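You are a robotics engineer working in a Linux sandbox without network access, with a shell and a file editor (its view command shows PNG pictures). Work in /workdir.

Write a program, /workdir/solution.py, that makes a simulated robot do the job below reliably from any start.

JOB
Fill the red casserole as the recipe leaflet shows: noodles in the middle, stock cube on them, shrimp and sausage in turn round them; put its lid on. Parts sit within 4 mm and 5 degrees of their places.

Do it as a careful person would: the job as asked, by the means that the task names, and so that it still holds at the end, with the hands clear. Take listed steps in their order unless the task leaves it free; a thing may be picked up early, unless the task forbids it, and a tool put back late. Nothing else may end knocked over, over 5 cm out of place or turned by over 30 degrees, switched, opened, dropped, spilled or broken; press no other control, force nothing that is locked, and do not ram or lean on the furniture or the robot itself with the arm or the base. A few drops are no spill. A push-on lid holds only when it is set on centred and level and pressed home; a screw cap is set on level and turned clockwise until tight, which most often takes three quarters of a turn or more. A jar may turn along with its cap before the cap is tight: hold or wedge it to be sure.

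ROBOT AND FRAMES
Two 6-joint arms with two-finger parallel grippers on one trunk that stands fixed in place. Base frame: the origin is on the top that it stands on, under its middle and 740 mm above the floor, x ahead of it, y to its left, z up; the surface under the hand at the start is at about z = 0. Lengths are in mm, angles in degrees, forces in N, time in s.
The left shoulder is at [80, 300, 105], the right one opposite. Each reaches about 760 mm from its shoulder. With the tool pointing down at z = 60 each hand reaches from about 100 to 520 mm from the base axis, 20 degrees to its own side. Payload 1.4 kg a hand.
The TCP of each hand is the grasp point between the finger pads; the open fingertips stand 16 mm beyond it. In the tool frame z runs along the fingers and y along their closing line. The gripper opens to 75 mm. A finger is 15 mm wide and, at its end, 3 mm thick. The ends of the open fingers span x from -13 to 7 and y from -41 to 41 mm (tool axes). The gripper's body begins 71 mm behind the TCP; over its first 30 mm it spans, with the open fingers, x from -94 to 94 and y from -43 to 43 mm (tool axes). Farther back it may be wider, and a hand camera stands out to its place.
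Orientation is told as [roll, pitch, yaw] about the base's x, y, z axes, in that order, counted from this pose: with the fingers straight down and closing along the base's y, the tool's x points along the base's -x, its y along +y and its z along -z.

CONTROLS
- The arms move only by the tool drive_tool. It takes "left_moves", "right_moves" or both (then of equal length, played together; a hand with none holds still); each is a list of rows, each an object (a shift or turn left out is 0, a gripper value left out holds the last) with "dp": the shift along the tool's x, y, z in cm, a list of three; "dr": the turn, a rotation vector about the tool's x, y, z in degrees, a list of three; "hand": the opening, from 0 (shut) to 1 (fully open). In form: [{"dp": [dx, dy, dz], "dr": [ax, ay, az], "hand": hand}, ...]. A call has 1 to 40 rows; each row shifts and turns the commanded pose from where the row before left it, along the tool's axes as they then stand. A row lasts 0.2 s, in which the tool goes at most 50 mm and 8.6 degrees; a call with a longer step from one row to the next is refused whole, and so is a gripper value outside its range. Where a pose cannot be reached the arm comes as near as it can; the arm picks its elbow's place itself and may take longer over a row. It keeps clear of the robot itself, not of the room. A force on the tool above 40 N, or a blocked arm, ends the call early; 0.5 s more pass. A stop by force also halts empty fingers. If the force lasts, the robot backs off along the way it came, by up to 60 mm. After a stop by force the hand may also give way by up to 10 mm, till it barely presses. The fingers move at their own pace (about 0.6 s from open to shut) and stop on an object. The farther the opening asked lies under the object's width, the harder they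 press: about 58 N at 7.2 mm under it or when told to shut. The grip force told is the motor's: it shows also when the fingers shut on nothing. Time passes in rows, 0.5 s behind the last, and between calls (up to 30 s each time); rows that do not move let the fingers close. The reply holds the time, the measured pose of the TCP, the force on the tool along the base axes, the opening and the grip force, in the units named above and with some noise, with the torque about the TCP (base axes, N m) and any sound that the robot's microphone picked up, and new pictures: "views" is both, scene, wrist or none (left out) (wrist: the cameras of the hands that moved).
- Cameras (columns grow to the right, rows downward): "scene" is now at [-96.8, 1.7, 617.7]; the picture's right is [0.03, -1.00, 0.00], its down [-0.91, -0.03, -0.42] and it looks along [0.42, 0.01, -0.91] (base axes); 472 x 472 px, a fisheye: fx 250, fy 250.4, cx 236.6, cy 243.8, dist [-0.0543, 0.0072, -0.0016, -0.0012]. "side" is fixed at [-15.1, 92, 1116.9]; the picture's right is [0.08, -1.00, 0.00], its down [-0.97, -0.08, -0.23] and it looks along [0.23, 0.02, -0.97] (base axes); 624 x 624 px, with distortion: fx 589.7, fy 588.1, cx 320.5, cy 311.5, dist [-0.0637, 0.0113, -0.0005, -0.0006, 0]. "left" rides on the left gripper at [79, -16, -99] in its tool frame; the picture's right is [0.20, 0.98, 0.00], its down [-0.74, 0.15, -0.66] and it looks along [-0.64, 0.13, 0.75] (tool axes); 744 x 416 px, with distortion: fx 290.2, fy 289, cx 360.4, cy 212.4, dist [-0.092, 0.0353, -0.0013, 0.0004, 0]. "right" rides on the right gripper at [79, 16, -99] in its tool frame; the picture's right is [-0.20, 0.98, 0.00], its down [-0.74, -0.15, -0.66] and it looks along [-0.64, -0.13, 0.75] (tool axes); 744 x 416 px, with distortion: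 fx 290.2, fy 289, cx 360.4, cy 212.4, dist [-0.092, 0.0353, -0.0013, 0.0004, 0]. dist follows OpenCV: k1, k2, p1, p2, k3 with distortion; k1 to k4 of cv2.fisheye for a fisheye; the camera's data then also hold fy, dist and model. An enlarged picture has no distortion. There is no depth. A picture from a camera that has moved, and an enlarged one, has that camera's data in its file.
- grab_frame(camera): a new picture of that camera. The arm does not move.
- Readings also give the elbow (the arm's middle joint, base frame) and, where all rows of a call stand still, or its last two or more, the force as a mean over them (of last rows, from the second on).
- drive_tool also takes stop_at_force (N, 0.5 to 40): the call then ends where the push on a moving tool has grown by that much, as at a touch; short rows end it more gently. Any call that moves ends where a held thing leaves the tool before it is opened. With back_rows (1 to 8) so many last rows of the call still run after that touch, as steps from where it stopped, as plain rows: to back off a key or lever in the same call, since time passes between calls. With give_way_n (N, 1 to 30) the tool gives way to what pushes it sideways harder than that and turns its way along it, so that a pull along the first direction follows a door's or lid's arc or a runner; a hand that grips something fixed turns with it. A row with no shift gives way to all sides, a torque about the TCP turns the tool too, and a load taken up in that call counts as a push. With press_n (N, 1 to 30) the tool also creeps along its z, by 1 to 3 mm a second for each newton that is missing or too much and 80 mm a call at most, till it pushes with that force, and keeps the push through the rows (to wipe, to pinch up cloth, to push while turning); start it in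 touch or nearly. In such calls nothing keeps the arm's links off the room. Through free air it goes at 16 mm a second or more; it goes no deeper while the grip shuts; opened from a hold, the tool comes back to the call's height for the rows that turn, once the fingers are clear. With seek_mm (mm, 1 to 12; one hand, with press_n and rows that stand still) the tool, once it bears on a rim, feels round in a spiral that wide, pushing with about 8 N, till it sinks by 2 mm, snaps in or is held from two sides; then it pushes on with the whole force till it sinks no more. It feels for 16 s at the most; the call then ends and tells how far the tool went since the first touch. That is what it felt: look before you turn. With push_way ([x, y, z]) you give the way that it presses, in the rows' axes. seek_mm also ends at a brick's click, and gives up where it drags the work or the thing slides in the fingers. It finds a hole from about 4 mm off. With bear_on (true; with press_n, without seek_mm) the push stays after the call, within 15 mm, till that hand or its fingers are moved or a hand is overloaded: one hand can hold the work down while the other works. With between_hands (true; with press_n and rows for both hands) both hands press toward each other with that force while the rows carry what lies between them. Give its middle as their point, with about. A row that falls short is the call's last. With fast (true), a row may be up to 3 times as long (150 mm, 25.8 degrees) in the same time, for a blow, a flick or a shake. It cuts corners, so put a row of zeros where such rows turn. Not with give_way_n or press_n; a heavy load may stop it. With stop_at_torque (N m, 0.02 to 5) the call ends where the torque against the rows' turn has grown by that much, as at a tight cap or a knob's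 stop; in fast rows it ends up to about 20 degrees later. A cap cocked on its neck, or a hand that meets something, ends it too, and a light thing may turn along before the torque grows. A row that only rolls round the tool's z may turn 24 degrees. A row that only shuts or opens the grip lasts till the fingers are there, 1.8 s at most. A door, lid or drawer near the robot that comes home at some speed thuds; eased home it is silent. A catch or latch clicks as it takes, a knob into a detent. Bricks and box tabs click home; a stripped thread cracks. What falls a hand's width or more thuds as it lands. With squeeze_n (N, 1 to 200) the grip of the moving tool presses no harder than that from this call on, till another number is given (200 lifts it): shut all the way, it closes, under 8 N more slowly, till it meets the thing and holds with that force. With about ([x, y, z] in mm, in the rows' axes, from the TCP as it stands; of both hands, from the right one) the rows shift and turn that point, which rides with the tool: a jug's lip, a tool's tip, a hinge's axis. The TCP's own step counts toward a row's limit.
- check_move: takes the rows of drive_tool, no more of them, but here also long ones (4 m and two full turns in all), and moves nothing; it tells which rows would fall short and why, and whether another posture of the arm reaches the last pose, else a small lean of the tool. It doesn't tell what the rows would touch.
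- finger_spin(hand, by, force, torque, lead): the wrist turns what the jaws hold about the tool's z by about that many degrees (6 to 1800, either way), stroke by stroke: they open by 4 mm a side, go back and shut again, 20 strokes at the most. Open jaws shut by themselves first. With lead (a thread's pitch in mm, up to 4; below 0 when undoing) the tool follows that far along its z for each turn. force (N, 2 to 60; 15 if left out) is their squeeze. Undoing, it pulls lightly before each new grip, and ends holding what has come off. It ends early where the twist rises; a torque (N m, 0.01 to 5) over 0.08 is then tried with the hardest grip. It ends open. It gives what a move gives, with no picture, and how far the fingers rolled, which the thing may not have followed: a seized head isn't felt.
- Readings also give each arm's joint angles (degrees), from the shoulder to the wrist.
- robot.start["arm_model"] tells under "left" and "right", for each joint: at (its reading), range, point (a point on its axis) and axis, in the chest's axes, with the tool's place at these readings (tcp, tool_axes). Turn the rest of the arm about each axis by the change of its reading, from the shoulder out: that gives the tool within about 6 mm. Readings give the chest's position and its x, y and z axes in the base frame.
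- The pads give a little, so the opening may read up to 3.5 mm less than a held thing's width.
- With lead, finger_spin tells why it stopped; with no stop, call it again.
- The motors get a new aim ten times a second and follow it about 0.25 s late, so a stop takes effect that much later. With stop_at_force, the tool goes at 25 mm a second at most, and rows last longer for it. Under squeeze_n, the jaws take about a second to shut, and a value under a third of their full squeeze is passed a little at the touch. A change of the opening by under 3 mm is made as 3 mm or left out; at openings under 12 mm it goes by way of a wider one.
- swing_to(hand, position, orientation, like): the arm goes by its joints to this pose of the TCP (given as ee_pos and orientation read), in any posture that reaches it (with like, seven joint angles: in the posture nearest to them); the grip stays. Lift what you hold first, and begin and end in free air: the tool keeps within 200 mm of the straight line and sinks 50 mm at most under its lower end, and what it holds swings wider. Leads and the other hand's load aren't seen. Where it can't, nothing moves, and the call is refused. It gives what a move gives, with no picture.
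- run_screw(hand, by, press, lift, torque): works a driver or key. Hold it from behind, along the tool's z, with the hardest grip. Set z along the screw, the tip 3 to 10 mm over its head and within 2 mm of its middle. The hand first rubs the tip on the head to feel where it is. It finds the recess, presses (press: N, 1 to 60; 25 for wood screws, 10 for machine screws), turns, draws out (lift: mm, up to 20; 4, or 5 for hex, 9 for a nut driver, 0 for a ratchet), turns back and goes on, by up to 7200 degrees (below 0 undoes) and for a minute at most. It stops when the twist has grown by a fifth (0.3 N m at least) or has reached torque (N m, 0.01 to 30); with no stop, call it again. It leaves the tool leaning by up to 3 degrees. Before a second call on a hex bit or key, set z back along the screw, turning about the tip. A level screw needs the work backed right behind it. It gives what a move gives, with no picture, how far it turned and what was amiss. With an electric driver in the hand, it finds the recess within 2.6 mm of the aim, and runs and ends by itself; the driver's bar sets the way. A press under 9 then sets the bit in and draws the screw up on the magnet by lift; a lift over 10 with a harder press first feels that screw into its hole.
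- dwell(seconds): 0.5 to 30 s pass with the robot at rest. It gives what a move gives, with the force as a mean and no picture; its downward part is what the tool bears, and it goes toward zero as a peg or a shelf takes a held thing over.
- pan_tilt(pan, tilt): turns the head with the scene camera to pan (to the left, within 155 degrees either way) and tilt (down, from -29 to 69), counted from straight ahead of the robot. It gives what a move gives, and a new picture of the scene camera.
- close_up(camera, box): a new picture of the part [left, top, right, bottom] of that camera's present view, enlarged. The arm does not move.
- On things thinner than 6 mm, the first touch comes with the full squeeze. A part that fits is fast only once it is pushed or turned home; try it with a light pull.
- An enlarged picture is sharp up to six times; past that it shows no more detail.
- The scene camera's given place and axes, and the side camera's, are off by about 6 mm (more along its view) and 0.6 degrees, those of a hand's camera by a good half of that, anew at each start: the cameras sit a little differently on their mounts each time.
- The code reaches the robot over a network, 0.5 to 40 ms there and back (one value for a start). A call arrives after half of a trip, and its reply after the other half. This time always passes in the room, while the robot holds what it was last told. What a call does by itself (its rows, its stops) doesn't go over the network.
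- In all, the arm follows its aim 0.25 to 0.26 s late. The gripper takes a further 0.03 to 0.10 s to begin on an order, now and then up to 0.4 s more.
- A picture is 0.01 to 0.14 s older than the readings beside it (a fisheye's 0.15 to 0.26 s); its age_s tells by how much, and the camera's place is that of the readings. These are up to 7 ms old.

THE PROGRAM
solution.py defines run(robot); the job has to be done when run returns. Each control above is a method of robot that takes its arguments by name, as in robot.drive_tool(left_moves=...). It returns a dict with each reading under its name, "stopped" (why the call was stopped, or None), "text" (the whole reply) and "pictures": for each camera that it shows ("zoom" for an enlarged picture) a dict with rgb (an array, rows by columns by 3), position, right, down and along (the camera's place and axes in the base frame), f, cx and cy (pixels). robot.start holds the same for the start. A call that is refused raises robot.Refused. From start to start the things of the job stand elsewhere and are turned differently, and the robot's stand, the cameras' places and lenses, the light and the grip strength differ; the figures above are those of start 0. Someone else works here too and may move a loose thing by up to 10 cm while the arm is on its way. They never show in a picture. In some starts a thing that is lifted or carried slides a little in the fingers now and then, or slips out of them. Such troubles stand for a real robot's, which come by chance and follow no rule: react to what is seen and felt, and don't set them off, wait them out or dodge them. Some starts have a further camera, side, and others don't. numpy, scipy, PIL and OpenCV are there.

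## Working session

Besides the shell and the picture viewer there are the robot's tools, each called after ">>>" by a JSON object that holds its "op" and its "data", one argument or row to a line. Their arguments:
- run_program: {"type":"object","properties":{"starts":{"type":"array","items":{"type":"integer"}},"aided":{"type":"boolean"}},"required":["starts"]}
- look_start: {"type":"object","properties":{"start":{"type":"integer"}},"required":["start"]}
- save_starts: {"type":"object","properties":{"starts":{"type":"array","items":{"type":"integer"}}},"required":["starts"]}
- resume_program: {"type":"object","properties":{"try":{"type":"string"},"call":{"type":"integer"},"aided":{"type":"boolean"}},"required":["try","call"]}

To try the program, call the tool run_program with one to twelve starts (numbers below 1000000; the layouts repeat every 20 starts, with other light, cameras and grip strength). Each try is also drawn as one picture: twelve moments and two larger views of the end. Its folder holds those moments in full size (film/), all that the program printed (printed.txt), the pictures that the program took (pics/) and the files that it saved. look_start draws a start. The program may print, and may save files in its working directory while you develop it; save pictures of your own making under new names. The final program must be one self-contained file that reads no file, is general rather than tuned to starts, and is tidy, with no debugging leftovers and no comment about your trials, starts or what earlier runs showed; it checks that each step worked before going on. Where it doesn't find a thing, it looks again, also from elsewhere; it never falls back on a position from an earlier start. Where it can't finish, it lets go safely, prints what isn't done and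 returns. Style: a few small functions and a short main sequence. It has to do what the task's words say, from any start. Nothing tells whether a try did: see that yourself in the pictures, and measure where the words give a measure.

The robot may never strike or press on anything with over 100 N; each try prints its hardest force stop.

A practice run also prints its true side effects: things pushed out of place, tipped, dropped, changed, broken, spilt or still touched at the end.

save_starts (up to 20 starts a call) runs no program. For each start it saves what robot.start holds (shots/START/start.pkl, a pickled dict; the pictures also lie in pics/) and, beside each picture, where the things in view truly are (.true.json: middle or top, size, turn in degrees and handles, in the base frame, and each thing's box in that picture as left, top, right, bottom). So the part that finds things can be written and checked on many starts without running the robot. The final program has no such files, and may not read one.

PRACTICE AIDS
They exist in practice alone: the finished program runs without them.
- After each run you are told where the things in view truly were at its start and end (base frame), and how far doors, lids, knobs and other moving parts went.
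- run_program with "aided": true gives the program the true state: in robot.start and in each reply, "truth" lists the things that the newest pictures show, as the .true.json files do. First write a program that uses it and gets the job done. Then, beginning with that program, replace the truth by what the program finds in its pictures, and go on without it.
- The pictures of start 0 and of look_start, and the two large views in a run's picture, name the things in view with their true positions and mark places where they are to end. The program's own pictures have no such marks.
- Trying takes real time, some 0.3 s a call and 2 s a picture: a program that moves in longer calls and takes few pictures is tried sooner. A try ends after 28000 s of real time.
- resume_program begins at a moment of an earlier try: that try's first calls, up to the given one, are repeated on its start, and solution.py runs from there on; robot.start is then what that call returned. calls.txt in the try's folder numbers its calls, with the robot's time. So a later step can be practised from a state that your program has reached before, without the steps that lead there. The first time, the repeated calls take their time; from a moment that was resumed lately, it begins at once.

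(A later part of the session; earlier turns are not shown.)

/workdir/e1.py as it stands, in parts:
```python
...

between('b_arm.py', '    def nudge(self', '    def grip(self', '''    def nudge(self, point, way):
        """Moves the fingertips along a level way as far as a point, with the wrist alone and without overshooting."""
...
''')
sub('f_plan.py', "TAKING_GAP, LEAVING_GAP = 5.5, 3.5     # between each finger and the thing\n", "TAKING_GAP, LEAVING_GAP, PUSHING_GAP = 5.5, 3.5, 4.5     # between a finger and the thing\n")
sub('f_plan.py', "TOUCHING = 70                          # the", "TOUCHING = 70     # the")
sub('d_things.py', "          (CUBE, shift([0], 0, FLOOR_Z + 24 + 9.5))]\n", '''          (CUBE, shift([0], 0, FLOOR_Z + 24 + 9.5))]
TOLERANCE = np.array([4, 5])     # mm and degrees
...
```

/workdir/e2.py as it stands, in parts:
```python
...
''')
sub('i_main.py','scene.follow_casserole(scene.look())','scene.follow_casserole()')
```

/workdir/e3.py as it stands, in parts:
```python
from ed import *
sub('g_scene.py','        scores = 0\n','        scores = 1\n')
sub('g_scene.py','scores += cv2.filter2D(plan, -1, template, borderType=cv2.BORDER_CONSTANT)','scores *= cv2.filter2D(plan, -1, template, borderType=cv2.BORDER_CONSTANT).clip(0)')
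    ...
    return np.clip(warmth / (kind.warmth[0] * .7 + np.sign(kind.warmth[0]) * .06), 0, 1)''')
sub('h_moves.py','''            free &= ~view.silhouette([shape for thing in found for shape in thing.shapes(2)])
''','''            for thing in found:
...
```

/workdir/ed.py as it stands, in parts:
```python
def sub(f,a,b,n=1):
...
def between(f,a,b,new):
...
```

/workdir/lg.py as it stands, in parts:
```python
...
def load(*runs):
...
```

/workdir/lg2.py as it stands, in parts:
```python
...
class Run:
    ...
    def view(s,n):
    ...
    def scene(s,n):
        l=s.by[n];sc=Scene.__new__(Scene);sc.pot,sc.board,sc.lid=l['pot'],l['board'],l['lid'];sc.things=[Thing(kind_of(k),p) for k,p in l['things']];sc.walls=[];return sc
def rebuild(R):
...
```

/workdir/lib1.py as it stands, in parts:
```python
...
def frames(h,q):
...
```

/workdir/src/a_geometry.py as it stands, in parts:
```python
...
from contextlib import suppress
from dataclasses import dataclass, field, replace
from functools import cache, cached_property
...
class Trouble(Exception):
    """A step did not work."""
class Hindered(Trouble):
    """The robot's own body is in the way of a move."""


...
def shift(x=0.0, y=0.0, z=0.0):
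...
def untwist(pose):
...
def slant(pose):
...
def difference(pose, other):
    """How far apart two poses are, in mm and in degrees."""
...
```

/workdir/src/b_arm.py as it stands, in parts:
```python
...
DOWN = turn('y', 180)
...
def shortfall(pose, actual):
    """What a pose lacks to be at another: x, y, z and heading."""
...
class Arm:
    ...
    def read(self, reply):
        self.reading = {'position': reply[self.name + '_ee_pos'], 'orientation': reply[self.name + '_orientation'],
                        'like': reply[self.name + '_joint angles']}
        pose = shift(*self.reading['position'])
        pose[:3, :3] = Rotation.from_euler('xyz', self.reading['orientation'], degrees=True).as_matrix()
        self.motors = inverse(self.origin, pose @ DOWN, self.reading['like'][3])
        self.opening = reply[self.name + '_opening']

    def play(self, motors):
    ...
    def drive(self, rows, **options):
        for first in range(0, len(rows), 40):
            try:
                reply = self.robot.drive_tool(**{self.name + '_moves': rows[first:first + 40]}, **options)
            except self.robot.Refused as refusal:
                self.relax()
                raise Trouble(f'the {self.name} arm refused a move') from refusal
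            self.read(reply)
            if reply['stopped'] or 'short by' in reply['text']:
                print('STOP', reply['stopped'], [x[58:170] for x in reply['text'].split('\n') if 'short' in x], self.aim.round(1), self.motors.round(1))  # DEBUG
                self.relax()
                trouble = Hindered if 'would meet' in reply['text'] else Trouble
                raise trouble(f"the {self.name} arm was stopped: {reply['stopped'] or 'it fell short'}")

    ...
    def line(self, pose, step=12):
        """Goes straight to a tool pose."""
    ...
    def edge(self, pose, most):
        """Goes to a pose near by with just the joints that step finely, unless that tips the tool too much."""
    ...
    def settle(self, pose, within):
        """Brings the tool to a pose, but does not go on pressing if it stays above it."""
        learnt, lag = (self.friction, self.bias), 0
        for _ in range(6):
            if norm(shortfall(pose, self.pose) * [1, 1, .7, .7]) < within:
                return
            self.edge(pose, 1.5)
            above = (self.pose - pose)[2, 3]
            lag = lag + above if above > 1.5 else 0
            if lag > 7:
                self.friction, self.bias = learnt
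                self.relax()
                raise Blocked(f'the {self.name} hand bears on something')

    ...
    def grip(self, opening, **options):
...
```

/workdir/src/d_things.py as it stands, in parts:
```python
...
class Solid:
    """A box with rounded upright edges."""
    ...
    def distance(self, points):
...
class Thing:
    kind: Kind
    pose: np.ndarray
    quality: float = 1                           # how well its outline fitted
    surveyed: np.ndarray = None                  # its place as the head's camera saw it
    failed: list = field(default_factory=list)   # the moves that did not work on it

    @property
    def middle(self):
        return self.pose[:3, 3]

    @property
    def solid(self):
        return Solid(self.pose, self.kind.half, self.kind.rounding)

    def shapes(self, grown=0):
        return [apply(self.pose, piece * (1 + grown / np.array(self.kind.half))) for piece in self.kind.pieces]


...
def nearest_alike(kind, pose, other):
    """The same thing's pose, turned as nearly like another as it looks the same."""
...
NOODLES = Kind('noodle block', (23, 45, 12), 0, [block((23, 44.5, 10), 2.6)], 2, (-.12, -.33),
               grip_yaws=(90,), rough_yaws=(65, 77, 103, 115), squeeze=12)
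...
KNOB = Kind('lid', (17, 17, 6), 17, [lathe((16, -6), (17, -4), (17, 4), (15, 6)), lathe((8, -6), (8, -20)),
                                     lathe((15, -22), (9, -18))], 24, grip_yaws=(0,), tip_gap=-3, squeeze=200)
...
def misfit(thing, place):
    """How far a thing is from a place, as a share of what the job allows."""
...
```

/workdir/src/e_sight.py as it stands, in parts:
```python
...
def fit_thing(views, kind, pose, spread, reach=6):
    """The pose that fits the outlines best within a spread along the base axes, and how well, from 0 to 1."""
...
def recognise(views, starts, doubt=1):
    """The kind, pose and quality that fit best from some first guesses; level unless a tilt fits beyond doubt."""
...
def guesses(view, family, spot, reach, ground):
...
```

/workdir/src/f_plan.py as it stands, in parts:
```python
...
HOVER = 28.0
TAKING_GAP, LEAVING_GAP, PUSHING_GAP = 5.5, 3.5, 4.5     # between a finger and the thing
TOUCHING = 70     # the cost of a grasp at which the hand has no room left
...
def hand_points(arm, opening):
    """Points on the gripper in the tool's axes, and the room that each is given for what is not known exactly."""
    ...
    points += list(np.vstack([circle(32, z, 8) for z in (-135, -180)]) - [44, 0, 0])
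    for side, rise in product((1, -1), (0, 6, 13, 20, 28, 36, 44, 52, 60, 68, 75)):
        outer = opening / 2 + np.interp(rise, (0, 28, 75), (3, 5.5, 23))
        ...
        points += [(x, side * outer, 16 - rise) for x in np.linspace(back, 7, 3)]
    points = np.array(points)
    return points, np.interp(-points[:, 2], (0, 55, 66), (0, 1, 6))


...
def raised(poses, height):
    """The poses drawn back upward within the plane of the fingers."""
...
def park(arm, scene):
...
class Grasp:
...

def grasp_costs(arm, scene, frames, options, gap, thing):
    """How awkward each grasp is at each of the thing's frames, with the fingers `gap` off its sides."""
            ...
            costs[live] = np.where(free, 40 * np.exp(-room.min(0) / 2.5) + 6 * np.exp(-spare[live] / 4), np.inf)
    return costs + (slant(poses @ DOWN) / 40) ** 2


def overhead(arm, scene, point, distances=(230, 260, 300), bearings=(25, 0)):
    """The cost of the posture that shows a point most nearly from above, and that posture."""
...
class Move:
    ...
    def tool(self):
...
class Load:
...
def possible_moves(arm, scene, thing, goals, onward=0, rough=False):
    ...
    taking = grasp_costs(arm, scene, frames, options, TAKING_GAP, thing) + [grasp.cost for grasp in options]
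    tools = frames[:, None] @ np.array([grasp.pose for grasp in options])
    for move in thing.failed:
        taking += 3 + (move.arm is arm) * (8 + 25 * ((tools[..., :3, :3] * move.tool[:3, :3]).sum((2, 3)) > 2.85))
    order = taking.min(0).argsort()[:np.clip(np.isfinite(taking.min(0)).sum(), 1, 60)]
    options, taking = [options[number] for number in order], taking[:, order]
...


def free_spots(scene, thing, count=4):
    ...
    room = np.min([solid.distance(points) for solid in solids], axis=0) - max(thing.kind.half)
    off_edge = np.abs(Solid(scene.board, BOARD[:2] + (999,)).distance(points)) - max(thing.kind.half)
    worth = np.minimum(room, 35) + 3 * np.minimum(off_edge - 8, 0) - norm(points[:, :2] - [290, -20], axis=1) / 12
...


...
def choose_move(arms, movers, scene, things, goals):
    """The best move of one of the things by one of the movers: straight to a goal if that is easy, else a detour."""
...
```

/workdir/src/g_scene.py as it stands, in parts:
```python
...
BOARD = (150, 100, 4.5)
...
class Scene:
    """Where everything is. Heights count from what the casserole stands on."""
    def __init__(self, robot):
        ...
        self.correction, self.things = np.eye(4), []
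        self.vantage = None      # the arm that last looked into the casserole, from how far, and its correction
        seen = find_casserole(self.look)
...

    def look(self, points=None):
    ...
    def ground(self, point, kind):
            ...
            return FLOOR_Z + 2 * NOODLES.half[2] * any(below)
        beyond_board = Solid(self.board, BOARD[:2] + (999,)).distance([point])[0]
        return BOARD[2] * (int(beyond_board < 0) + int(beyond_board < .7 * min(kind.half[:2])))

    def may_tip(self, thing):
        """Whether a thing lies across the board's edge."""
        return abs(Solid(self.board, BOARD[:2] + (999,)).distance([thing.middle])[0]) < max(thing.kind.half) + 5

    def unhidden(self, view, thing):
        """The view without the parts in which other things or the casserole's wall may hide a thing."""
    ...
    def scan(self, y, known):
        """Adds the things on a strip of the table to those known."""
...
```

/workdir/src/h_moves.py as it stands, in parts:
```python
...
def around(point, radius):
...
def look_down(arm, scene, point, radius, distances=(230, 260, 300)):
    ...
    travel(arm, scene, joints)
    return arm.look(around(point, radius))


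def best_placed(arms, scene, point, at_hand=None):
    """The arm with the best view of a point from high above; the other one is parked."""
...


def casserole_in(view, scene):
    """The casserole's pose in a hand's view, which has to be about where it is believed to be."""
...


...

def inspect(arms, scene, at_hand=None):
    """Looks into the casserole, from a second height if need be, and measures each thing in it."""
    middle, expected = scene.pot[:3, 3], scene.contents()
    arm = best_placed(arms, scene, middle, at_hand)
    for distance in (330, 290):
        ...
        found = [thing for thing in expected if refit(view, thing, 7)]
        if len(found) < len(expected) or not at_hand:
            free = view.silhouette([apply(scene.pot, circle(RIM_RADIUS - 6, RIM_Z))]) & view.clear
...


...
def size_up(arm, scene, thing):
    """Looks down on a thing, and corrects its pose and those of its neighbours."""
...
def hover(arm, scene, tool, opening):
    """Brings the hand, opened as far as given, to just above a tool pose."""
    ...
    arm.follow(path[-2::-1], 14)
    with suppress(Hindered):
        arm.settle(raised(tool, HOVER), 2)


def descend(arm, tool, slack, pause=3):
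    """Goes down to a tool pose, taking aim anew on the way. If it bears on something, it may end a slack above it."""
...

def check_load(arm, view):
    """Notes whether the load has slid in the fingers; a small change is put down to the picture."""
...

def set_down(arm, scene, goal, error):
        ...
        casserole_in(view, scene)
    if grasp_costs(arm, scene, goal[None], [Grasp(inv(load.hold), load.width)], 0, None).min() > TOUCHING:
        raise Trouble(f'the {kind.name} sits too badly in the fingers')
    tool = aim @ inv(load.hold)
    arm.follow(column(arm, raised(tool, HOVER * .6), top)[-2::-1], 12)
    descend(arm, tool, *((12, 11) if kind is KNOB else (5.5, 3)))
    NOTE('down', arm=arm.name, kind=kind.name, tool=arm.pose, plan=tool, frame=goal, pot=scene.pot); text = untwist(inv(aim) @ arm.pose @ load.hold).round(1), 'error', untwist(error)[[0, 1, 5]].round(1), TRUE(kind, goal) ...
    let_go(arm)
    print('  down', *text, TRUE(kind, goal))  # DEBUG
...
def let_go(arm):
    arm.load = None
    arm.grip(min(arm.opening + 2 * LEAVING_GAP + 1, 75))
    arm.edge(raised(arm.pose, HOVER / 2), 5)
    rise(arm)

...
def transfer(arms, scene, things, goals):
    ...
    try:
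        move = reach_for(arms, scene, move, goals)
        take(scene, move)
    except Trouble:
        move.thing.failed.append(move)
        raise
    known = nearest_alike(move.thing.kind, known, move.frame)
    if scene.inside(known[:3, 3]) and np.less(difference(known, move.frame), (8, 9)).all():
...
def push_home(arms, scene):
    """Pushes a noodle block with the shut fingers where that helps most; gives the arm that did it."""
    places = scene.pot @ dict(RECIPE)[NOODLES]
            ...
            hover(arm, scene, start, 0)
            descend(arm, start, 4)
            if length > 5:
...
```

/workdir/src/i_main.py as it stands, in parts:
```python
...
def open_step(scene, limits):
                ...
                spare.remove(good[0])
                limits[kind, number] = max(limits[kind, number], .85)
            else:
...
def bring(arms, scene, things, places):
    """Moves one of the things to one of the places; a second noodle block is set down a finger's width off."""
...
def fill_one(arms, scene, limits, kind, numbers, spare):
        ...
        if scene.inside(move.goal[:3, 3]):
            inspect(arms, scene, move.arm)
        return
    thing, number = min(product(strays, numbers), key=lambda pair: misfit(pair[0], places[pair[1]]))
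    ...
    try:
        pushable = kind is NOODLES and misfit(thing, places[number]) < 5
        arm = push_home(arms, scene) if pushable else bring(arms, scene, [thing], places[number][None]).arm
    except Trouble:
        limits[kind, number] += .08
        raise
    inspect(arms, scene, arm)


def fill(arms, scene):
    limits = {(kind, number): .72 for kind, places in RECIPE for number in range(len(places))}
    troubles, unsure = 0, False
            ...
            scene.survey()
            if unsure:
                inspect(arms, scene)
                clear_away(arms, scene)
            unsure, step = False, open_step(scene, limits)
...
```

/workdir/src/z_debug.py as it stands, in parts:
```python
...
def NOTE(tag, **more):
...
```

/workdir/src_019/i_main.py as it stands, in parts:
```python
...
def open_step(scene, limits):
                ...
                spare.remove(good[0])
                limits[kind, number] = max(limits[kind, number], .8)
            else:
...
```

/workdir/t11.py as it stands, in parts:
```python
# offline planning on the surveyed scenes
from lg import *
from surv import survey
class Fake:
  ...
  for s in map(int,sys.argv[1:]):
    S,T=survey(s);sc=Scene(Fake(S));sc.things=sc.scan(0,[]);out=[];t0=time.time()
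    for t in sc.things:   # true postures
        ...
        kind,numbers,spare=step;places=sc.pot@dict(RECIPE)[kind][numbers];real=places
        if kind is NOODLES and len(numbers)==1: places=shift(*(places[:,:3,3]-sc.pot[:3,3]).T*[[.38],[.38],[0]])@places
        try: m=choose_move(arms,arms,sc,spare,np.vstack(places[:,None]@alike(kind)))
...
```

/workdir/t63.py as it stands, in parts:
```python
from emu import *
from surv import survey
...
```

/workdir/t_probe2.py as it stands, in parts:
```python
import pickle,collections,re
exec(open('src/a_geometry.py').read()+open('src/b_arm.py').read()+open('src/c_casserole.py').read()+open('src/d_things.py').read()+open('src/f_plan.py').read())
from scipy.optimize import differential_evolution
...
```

```bash
cd /workdir && cat > e4.py <<'EOF'
from ed import *
# arm
sub('b_arm.py',"        self.opening = reply[self.name + '_opening']\n","        self.opening, self.upthrust = reply[self.name + '_opening'], reply[self.name + '_force'][2]\n")
sub('b_arm.py',"            if lag > 7:","            if lag > 7 and self.upthrust > 7:")
sub('b_arm.py',"trouble = Hindered if 'would meet' in reply['text'] else Trouble","trouble = Trouble if reply['stopped'] and 'would meet' not in reply['text'] else Hindered")
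sub('a_geometry.py','"""The robot\'s own body is in the way of a move."""','"""A move falls short, as when the robot\'s own body is in its way."""')
# hand model
between('f_plan.py',"    for side, rise in product((1, -1), (0, 6, 13","    points = np.array(points)",'''    for side, rise in product((1, -1), (*range(0, 43, 3), 50, 58, 66, 75)):
        outer = opening / 2 + np.interp(rise, (0, 28, 75), (3, 5.5, 23))
        back = np.interp(rise, (0, 53, 71), (-6, -52, -94))
        points += [(x, side * outer, 16 - rise) for x in np.linspace(back, 7, 1 if rise % 6 == 3 < 75 - rise else 3)]
''')
sub('f_plan.py',"1 if rise % 6 == 3 < 75 - rise else 3)]","1 if rise % 2 else 3)]")
sub('f_plan.py',"50, 58, 66, 75)):","50, 58, 66, 74)):")
# setbacks
sub('f_plan.py','def grasp_costs(arm, scene, frames','''def setbacks(arm, scene, tools):
    """Further costs for tool poses near those at which a hand has failed."""
    costs = 0
    for other, failed in scene.failures:
        near = norm((tools - failed)[..., :3, 3], axis=-1) < 25
        parallel = (tools[..., :3, :3] * failed[:3, :3]).sum((-2, -1)) > 2.85
        costs = costs + near * (3 + (other is arm) * (8 + 25 * parallel))
    return costs


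def grasp_costs(arm, scene, frames''')
sub('f_plan.py','''    return costs + (slant(poses @ DOWN) / 40) ** 2
''','''    return costs + (slant(poses @ DOWN) / 40) ** 2 + setbacks(arm, scene, poses)


def has_room(arm, scene, frame, grasp, gap, thing=None):
    """Whether the fingers fit round a thing; less room will do where other tries have failed."""
    cost = grasp_costs(arm, scene, frame[None], [grasp], gap, thing).min()
    return cost < TOUCHING + 2 * setbacks(arm, scene, frame @ grasp.pose)
''')
between('f_plan.py',"    tools = frames[:, None] @ np.array([grasp.pose for grasp in options])\n    for move in thing.failed","    order = taking","")
sub('d_things.py','''    quality: float = 1                           # how well its outline fitted
    surveyed: np.ndarray = None                  # its place as the head's camera saw it
    failed: list = field(default_factory=list)   # the moves that did not work on it
''','''    quality: float = 1            # how well its outline fitted
    surveyed: np.ndarray = None   # its place as the head's camera saw it
''')
sub('a_geometry.py','dataclass, field, replace','dataclass, replace')
sub('g_scene.py',"        self.vantage = None ","        self.failures = []       # the arms and tool poses with which something could not be taken or set down\n        self.vantage = None ")
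# moves
between('h_moves.py','def best_placed(','def casserole_in(','''def best_placed(arms, scene, point):
    """The arm with the best view of a point from high above; the other one is parked."""
    chosen = min(arms, key=lambda arm: overhead(arm, scene, point, (330,))[0])
    for arm in arms:
        if arm is not chosen:
            park(arm, scene)
    return chosen


''')
sub('h_moves.py','def inspect(arms, scene, at_hand=None):','def inspect(arms, scene, unsure=False):')
sub('h_moves.py','best_placed(arms, scene, middle, at_hand)','best_placed(arms, scene, middle)')
sub('h_moves.py','or not at_hand:','or unsure:')
between('h_moves.py','''    with suppress(Hindered):
        arm.settle(raised(tool, HOVER), 2)''','def check_load(','''    with suppress(Hindered, Blocked):
        arm.settle(raised(tool, HOVER), 2)


def descend(arm, scene, tool, slack, pause=3):
    """Goes down to a tool pose, taking aim anew on the way; it has to end within a slack sideways and upward."""
    with suppress(Hindered, Blocked):
        for height, within in ((HOVER / 2, 3), (pause, 2 if pause < 5 else 1)):
            if arm.pose[2, 3] > tool[2, 3] + height + 4:
                arm.line(raised(tool, height + 2))
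            arm.settle(raised(tool, height), within)
        arm.settle(tool, 1)
    lack = shortfall(tool, arm.pose)
    if norm(lack[:3]) > 3: print('  LACK', lack.round(1), arm.upthrust)  # DEBUG
    if np.greater((norm(lack[:2]), abs(lack[2])), slack).any():
        scene.failures.append((arm, tool))
        raise Trouble(f'the {arm.name} hand does not get down')


def align(top, near, thing):
    """Shifts a view from above, and a thing seen in it, to agree with a near view, which tells the hand's own error."""
    miss = fit_thing([near], thing.kind, thing.pose, [8, 8, 8, .2, .2, 3], 11)[0][:3, 3] - thing.middle
    sight = thing.middle - near.pose[:3, 3]
    across = np.cross(sight, thing.middle - top.pose[:3, 3])
    across, upward = (way / norm(way) for way in (across, np.cross(sight, across)))
    slip = shift(*across * np.clip(across @ miss, -10, 10) + upward * np.clip(upward @ miss, -3, 3))
    top.pose, thing.pose = slip @ top.pose, slip @ thing.pose


def measure(scene, thing, top, near):
    """Corrects the kind and pose of a thing by a view from above and one from near by."""
    views = [scene.unhidden(view, thing) for view in (top, near)]
    align(*views, thing)
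    others = [guess for guess in guesses(top, thing.kind.family, thing.middle, 5, scene.ground)
              if guess[0] is not thing.kind and thing.quality < .9]
    kind, pose, quality = recognise(views, [(thing.kind, thing.pose)] + others, .08 if scene.may_tip(thing) else .22)
    print('  meas', kind.name[:3], bool(kind.upright) * 'L', 'tilt', slant(pose).round(), 'q', round(quality, 2), TRUE(kind, pose))  # DEBUG
    if quality < .4:
        raise Trouble(f'the {kind.name} is not where it was')
    thing.kind, thing.pose = kind, pose


def reach_for(arms, scene, move, goals):
    """Brings the hand over a thing, measures it from two sides and plans anew until the plan holds."""
    arm, thing = move.arm, move.thing
    top = size_up(arm, scene, thing)
    for _ in range(4):
        move, planned = choose_move(arms, [arm], scene, [thing], goals), thing.kind
        if not has_room(arm, scene, move.frame, move.grasp, TAKING_GAP, thing):
            break
        hover(arm, scene, move.tool, move.opening)
        measure(scene, thing, top, arm.look(around(thing.middle, max(planned.half) + 16)))
        frame = nearest_alike(thing.kind, thing.pose, move.frame)
        print('  hover', untwist(inv(move.frame) @ frame).round(1), 'cost', round(move.cost), 'tool', slant(move.tool @ DOWN).round())  # DEBUG
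        if planned.turns > 4 and slant(frame) < 5:
            frame = shift(*(frame - move.frame)[:3, 3]) @ move.frame
        as_planned = thing.kind is planned and np.less(difference(frame, move.frame), (8, 8)).all()
        if as_planned and has_room(arm, scene, frame, move.grasp, TAKING_GAP, thing):
            return replace(move, frame=frame)
    raise Trouble(f'the fingers have no room beside the {thing.kind.name}')


def take(scene, move):
    """Grips the thing below the hand and checks the grip."""
    arm, thing, grasp = move.arm, move.thing, move.grasp
    descend(arm, scene, move.tool, (4, thing.kind.half[2] / 2 + 1))
    NOTE('take', arm=arm.name, kind=thing.kind.name, tool=arm.pose, plan=move.tool, frame=move.frame, pot=scene.pot); before = TRUE(thing.kind, move.frame)  # DEBUG
    arm.grip(0, squeeze_n=thing.kind.squeeze)
    print('  grip', round(arm.opening, 1), 'of', round(grasp.width, 1), 'left', untwist(inv(move.tool) @ arm.pose).round(1), before, TRUE(thing.kind, move.frame))  # DEBUG
    if not grasp.least < arm.opening < grasp.width + 3:
        scene.failures.append((arm, move.tool))
        arm.grip(move.opening)
        raise Trouble(f'the fingers missed the {thing.kind.name}')
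    hold = inv(arm.pose) @ move.frame
    hold[1, 3] = inv(grasp.pose)[1, 3]
    arm.load = Load(thing, hold, arm.opening, move.frame)
    scene.things = [other for other in scene.things if other is not thing]


''')
sub('h_moves.py',"    if grasp_costs(arm, scene, goal[None], [Grasp(inv(load.hold), load.width)], 0, None).min() > TOUCHING:\n        raise Trouble(f'the {kind.name} sits too badly in the fingers')\n    tool = aim @ inv(load.hold)\n",
"    tool = aim @ inv(load.hold)\n    if not has_room(arm, scene, goal, Grasp(inv(load.hold), load.width), 0):\n        scene.failures.append((arm, tool))\n        raise Trouble(f'the {kind.name} sits too badly in the fingers')\n")
sub('h_moves.py',"descend(arm, tool, *((12, 11) if kind is KNOB else (5.5, 3)))","descend(arm, scene, tool, *(((6, 12), 11) if kind is KNOB else ((6, 5.5), 3)))")
sub('h_moves.py','''    arm.grip(min(arm.opening + 2 * LEAVING_GAP + 1, 75))
    arm.edge(raised(arm.pose, HOVER / 2), 5)
''','''    with suppress(Hindered):
        arm.grip(min(arm.opening + 2 * LEAVING_GAP + 1, 75))
    with suppress(Hindered):
        arm.edge(raised(arm.pose, HOVER / 2), 5)
''')
sub('h_moves.py','''        move = reach_for(arms, scene, move, goals)
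        take(scene, move)
    except Trouble:
        move.thing.failed.append(move)
        raise
''','''        move = reach_for(arms, scene, move, goals)
    except Trouble:
        scene.failures.append((move.arm, move.tool))
        raise
    take(scene, move)
''')
sub('h_moves.py','descend(arm, start, 4)','descend(arm, scene, start, (4, 5))')
sub('h_moves.py','''where that helps most; gives the arm that did it."""''','''where that helps most."""''')
sub('h_moves.py','''# DEBUG
            return arm
''','''# DEBUG
            return
''')
sub('i_main.py','''            inspect(arms, scene, move.arm)
        return''','''            inspect(arms, scene)
        return''')
sub('i_main.py','''        pushable = kind is NOODLES and misfit(thing, places[number]) < 5
        arm = push_home(arms, scene) if pushable else bring(arms, scene, [thing], places[number][None]).arm
''','''        if kind is NOODLES and misfit(thing, places[number]) < 5:
            push_home(arms, scene)
        else:
            bring(arms, scene, [thing], places[number][None])
''')
sub('i_main.py','    inspect(arms, scene, arm)\n','    inspect(arms, scene)\n')
sub('i_main.py','''            if unsure:
                inspect(arms, scene)''','''            if unsure:
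                inspect(arms, scene, unsure)''')
sub('i_main.py','(kind, number): .72','(kind, number): .62')
sub('i_main.py','number], .85)','number], .8)')
EOF
python3 e4.py && ./b.sh; grep -n "failed\|at_hand" src/*.py; cat > t67.py <<'EOF'
# re-run measure on logged views
from lg2 import *
def TRUE(*a): return ''
import builtins
print=lambda *a:None
for name in sys.argv[1:]:
    R=Run(name);out=[]
    for i,l in enumerate(R.log):
        if l['by'][-1]=='reach_for' and 'size_up' in R.log[i-1]['by']:
            sc=R.scene(l['n']);t=[t for t in sc.things if norm(t.middle-l['at'])<1]
            if not t: continue
            t=t[0];t.quality=.95;top,near=R.view(R.log[i-1]['n']),R.view(l['n']);p0=t.pose
            q0=recognise([sc.unhidden(top,t),sc.unhidden(near,t)],[(t.kind,t.pose)],.08 if sc.may_tip(t) else .22)
            align(top,near,t);q1=recognise([top,near],[(t.kind,t.pose)],.08 if sc.may_tip(t) else .22)
            if q0[2]<.6 or q1[2]<.6 or norm((q0[1]-q1[1])[:3,3])>2.5: out.append(f"{l['n']} {t.kind.name[:3]} {q0[2]:.2f}>{q1[2]:.2f} t{slant(q0[1]):.0f}>{slant(q1[1]):.0f} {(q0[1]-p0)[:3,3]} {(q1[1]-p0)[:3,3]}")
    builtins.print(name,*out,sep='\n  ')
EOF
python3 t67.py 028_start40 028_start43 028_start49
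```

```text
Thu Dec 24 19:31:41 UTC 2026
src/f_plan.py:163:    """Further costs for tool poses near those at which a hand has failed."""
src/f_plan.py:165:    for other, failed in scene.failures:
src/f_plan.py:166:        near = norm((tools - failed)[..., :3, 3], axis=-1) < 25
src/f_plan.py:167:        parallel = (tools[..., :3, :3] * failed[:3, :3]).sum((-2, -1)) > 2.85
src/f_plan.py:189:    """Whether the fingers fit round a thing; less room will do where other tries have failed."""
028_start40
  501 shr 0.51>0.81 t0>0 [-0.3 -0.3  0.3] [-1.4 -1.5  0. ]
  548 sau 0.00>0.00 t0>0 [0.  0.  1.2] [0.  0.  1.2]
  643 sau 0.32>0.88 t0>0 [-0.2 -0.4 -2.6] [-2.6 -1.1 -1.5]
  791 sau 0.56>0.65 t0>0 [-0.1 -0.2 -2.6] [-0.9 -1.4 -2.8]
  855 sau 0.77>0.89 t0>0 [-0.3  0.  -3.1] [-2.2 -0.5 -1. ]
  965 sau 0.55>0.99 t0>0 [-0.  -0.2  0.8] [ 0.4 -1.2  0.1]
028_start43
  498 shr 0.48>0.48 t44>38 [-1.3  2.2  3.1] [-1.8  4.7  2.8]
  539 shr 0.35>0.55 t49>50 [-1.8  1.2  5.5] [-0.6  1.5  6.9]
  732 sau 0.46>0.79 t0>0 [ 0.3  0.3 -0.4] [ 1.8  0.5 -0.5]
  781 sau 0.32>0.86 t33>0 [-2.   1.4  2.4] [-4.   0.9 -2.3]
  896 sau 0.34>0.67 t17>0 [-1.7  2.5  3.9] [-3.9  2.3 -1.5]
  1000 sau 0.59>0.67 t0>0 [-0.4  0.1 -0.8] [-0.9  0.6 -1.3]
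028_start49
  485 sau 0.33>0.90 t0>0 [ 0.4 -0.3  2. ] [ 0.7 -3.1  0.8]
  551 sau 0.53>0.83 t0>14 [ 0.3 -0.6 -5.2] [-3.3  0.4 -1.6]
  590 sau 0.42>0.68 t0>0 [ 0.3 -0.1 -2.9] [ 2.1  0.7 -1.5]
  631 sau 0.17>0.68 t0>17 [ 0.4 -0.4 -3.3] [-8.1  0.2  0.8]
  659 sau 0.81>0.91 t0>0 [ 0.2 -0.2  2.6] [-0.5 -1.8  0.8]
  825 sto 0.40>0.72 t0>0 [-1.2 -0.3  2.3] [ 1.4 -1.5  2.7]
  884 sto 0.41>0.97 t0>0 [ 2.3  1.5 -3.4] [-2.1  1.8 -2.4]
  920 sto 0.82>0.97 t0>0 [ 0.  -0.2  3.7] [-0.6 -1.9  0.3]
```

```bash
cd /workdir && cat > e5.py <<'EOF'
from ed import *
sub('g_scene.py',"return abs(Solid(self.board, BOARD[:2] + (999,)).distance([thing.middle])[0]) < max(thing.kind.half) + 5","return -7 < self.beyond_board(thing.middle) < max(thing.kind.half) + 5")
sub('g_scene.py','''        beyond_board = Solid(self.board, BOARD[:2] + (999,)).distance([point])[0]
        return BOARD[2] * (int(beyond_board < 0) + int(beyond_board < .7 * min(kind.half[:2])))
''','''        return BOARD[2] * np.less(self.beyond_board(point), (0, .7 * min(kind.half[:2]))).sum()

    def beyond_board(self, points):
        return Solid(self.board, BOARD[:2] + (999,)).distance(np.atleast_2d(points)).squeeze()
''')
sub('f_plan.py',"np.abs(Solid(scene.board, BOARD[:2] + (999,)).distance(points))","np.abs(scene.beyond_board(points))")
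sub('/workdir/lg2.py','sc.walls=[];return sc','sc.walls=[];sc.failures=[];return sc')
s=open('t11.py').read()
s=s.replace("sc=Scene(Fake(S));sc.things=sc.scan(0,[])","sc=Scene(Emu(S));F=Fake(S);F.seq=['near','far'];sc.robot=F;sc.things=sc.scan(0,[])").replace("from lg import *","from emu import *").replace("*[[.38],[.38],[0]]","*[[.5],[.5],[0]]")
open('t11.py','w').write(s)
EOF
python3 e5.py && ./b.sh && (python3 t11.py 20 21 22 23 24 25 26 27 28 29 > o1.txt 2>&1 & python3 t11.py 30 31 32 33 34 35 36 37 38 39 > o2.txt 2>&1; wait; cat o1.txt o2.txt)
```

```text
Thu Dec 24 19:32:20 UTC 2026
20 noR7 noR47>0 noL11 shL31 shL31 shR33 shL48 saR12 saL12 saR13 saR27>64 saL14 stR34>64 stL13 lidl4 t24
21 noR5 noR11 shR29 shL31 shR33 shR48 saR12 saR12 saR13 saR19 stR15 lidl4 t17
22 noL6 noR13 shL32 shL49 shR64>0 shL31 shR78>0 shL50 saL12 saR13 saR27 saR38>0 saL13 stR15 lidl4 t25
23 noR6 noR12 shR31 shR64>0 shR31 shR72>0 shL33 shR84>0 shL49 saR12 saR12 saR13 saR20 stR14 lidl4 t25
24 noR6 noR13 shR32 shR66>0 shL33 shR72>0 shR34 shR94>0 shL49 saR12 saR12 saR14 saR33>0 saL14 stR17 lidl4 t23
25 noL6 noR12 shL31 shR32 shL48 shR90>0 shL49 saR12 saL13 saL13 saR14 stR16 lidl4 t23
26 noR6 noR12 shR31 shR31 shR64>0 shL32 shR78>0 shR50 saR12 saR12 saR14 saR15 stR14 lidl6 t18
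27 noR7 noR30>0 noL12 shL31 shL32 shL49 shR88>0 shL51 saL14 saR14 saR15 saR26 stR23 lidl4 t18
28 noL5 noR11 shL31 shL31 shR35 shR51 saR12 saR12 saL17 saR18 stR16 lidl4 t14
29 noL6 noL13 shL32 shL32 shL67>0 shL35 shL78>0 shL49 saL12 saL13 saL14 saL22 stL45 lidl4 t19
30 noR6 noR11 shR31 shR31 shL33 shR105>0 shL51 saR12 saR12 saR14 saR15 stR48>0 stR12 lidl4 t14
31 noR6 noR42 shR33 shR49 shR51 shR93>0 shL50 saR12 saR12 saL14 saR81>0 saR28>64 saL14 stR18 lidl4 t32
32 noL7 noL14 shL31 shL32 shL50 shR78>0 shL49 saL13 saL13 saL14 saR32>0 saL13 stR21 lidl4 t21
33 noL5 noL12 shL31 shL31 shR73>0 shL49 shL77>0 shL48 saL12 saL14 saL14 saR34>0 saL14 stR17 lidl4 t28
34 noR6 noR12 shR31 shR33 shR49 shR80>0 shL50 saR12 saR12 saR14 saR19 stR21 lidl4 t19
35 noR7 noR13 shR31 shL31 shR31 shR77>0 shL49 saR12 saR13 saR17 saR20 stR13 lidl4 t12
36 noR7 noR29>0 noL11 shL32 shL34 shR79>0 shL49 shR92>0 shL51 saR13 saR14 saR15 saR16 stR20 lidl4 t26
37 noL6 noR13 shL32 shL34 shL45 shR78>0 shL49 saR13 saR17 saR27 saR53>64 saL14 stR21 lidl4 t15
38 noR6 noR13 shR31 shR32 shL32 shR87>0 shL50 saR13 saR14 saR27 saR25>64 saL13 stR13 lidl4 t12
39 noL5 noR14 shL31 shL31 shR32 shR77>0 shL49 saR12 saR15 saR53>64 saL13 saR69>64 saL15 stR13 lidl4 t24
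```

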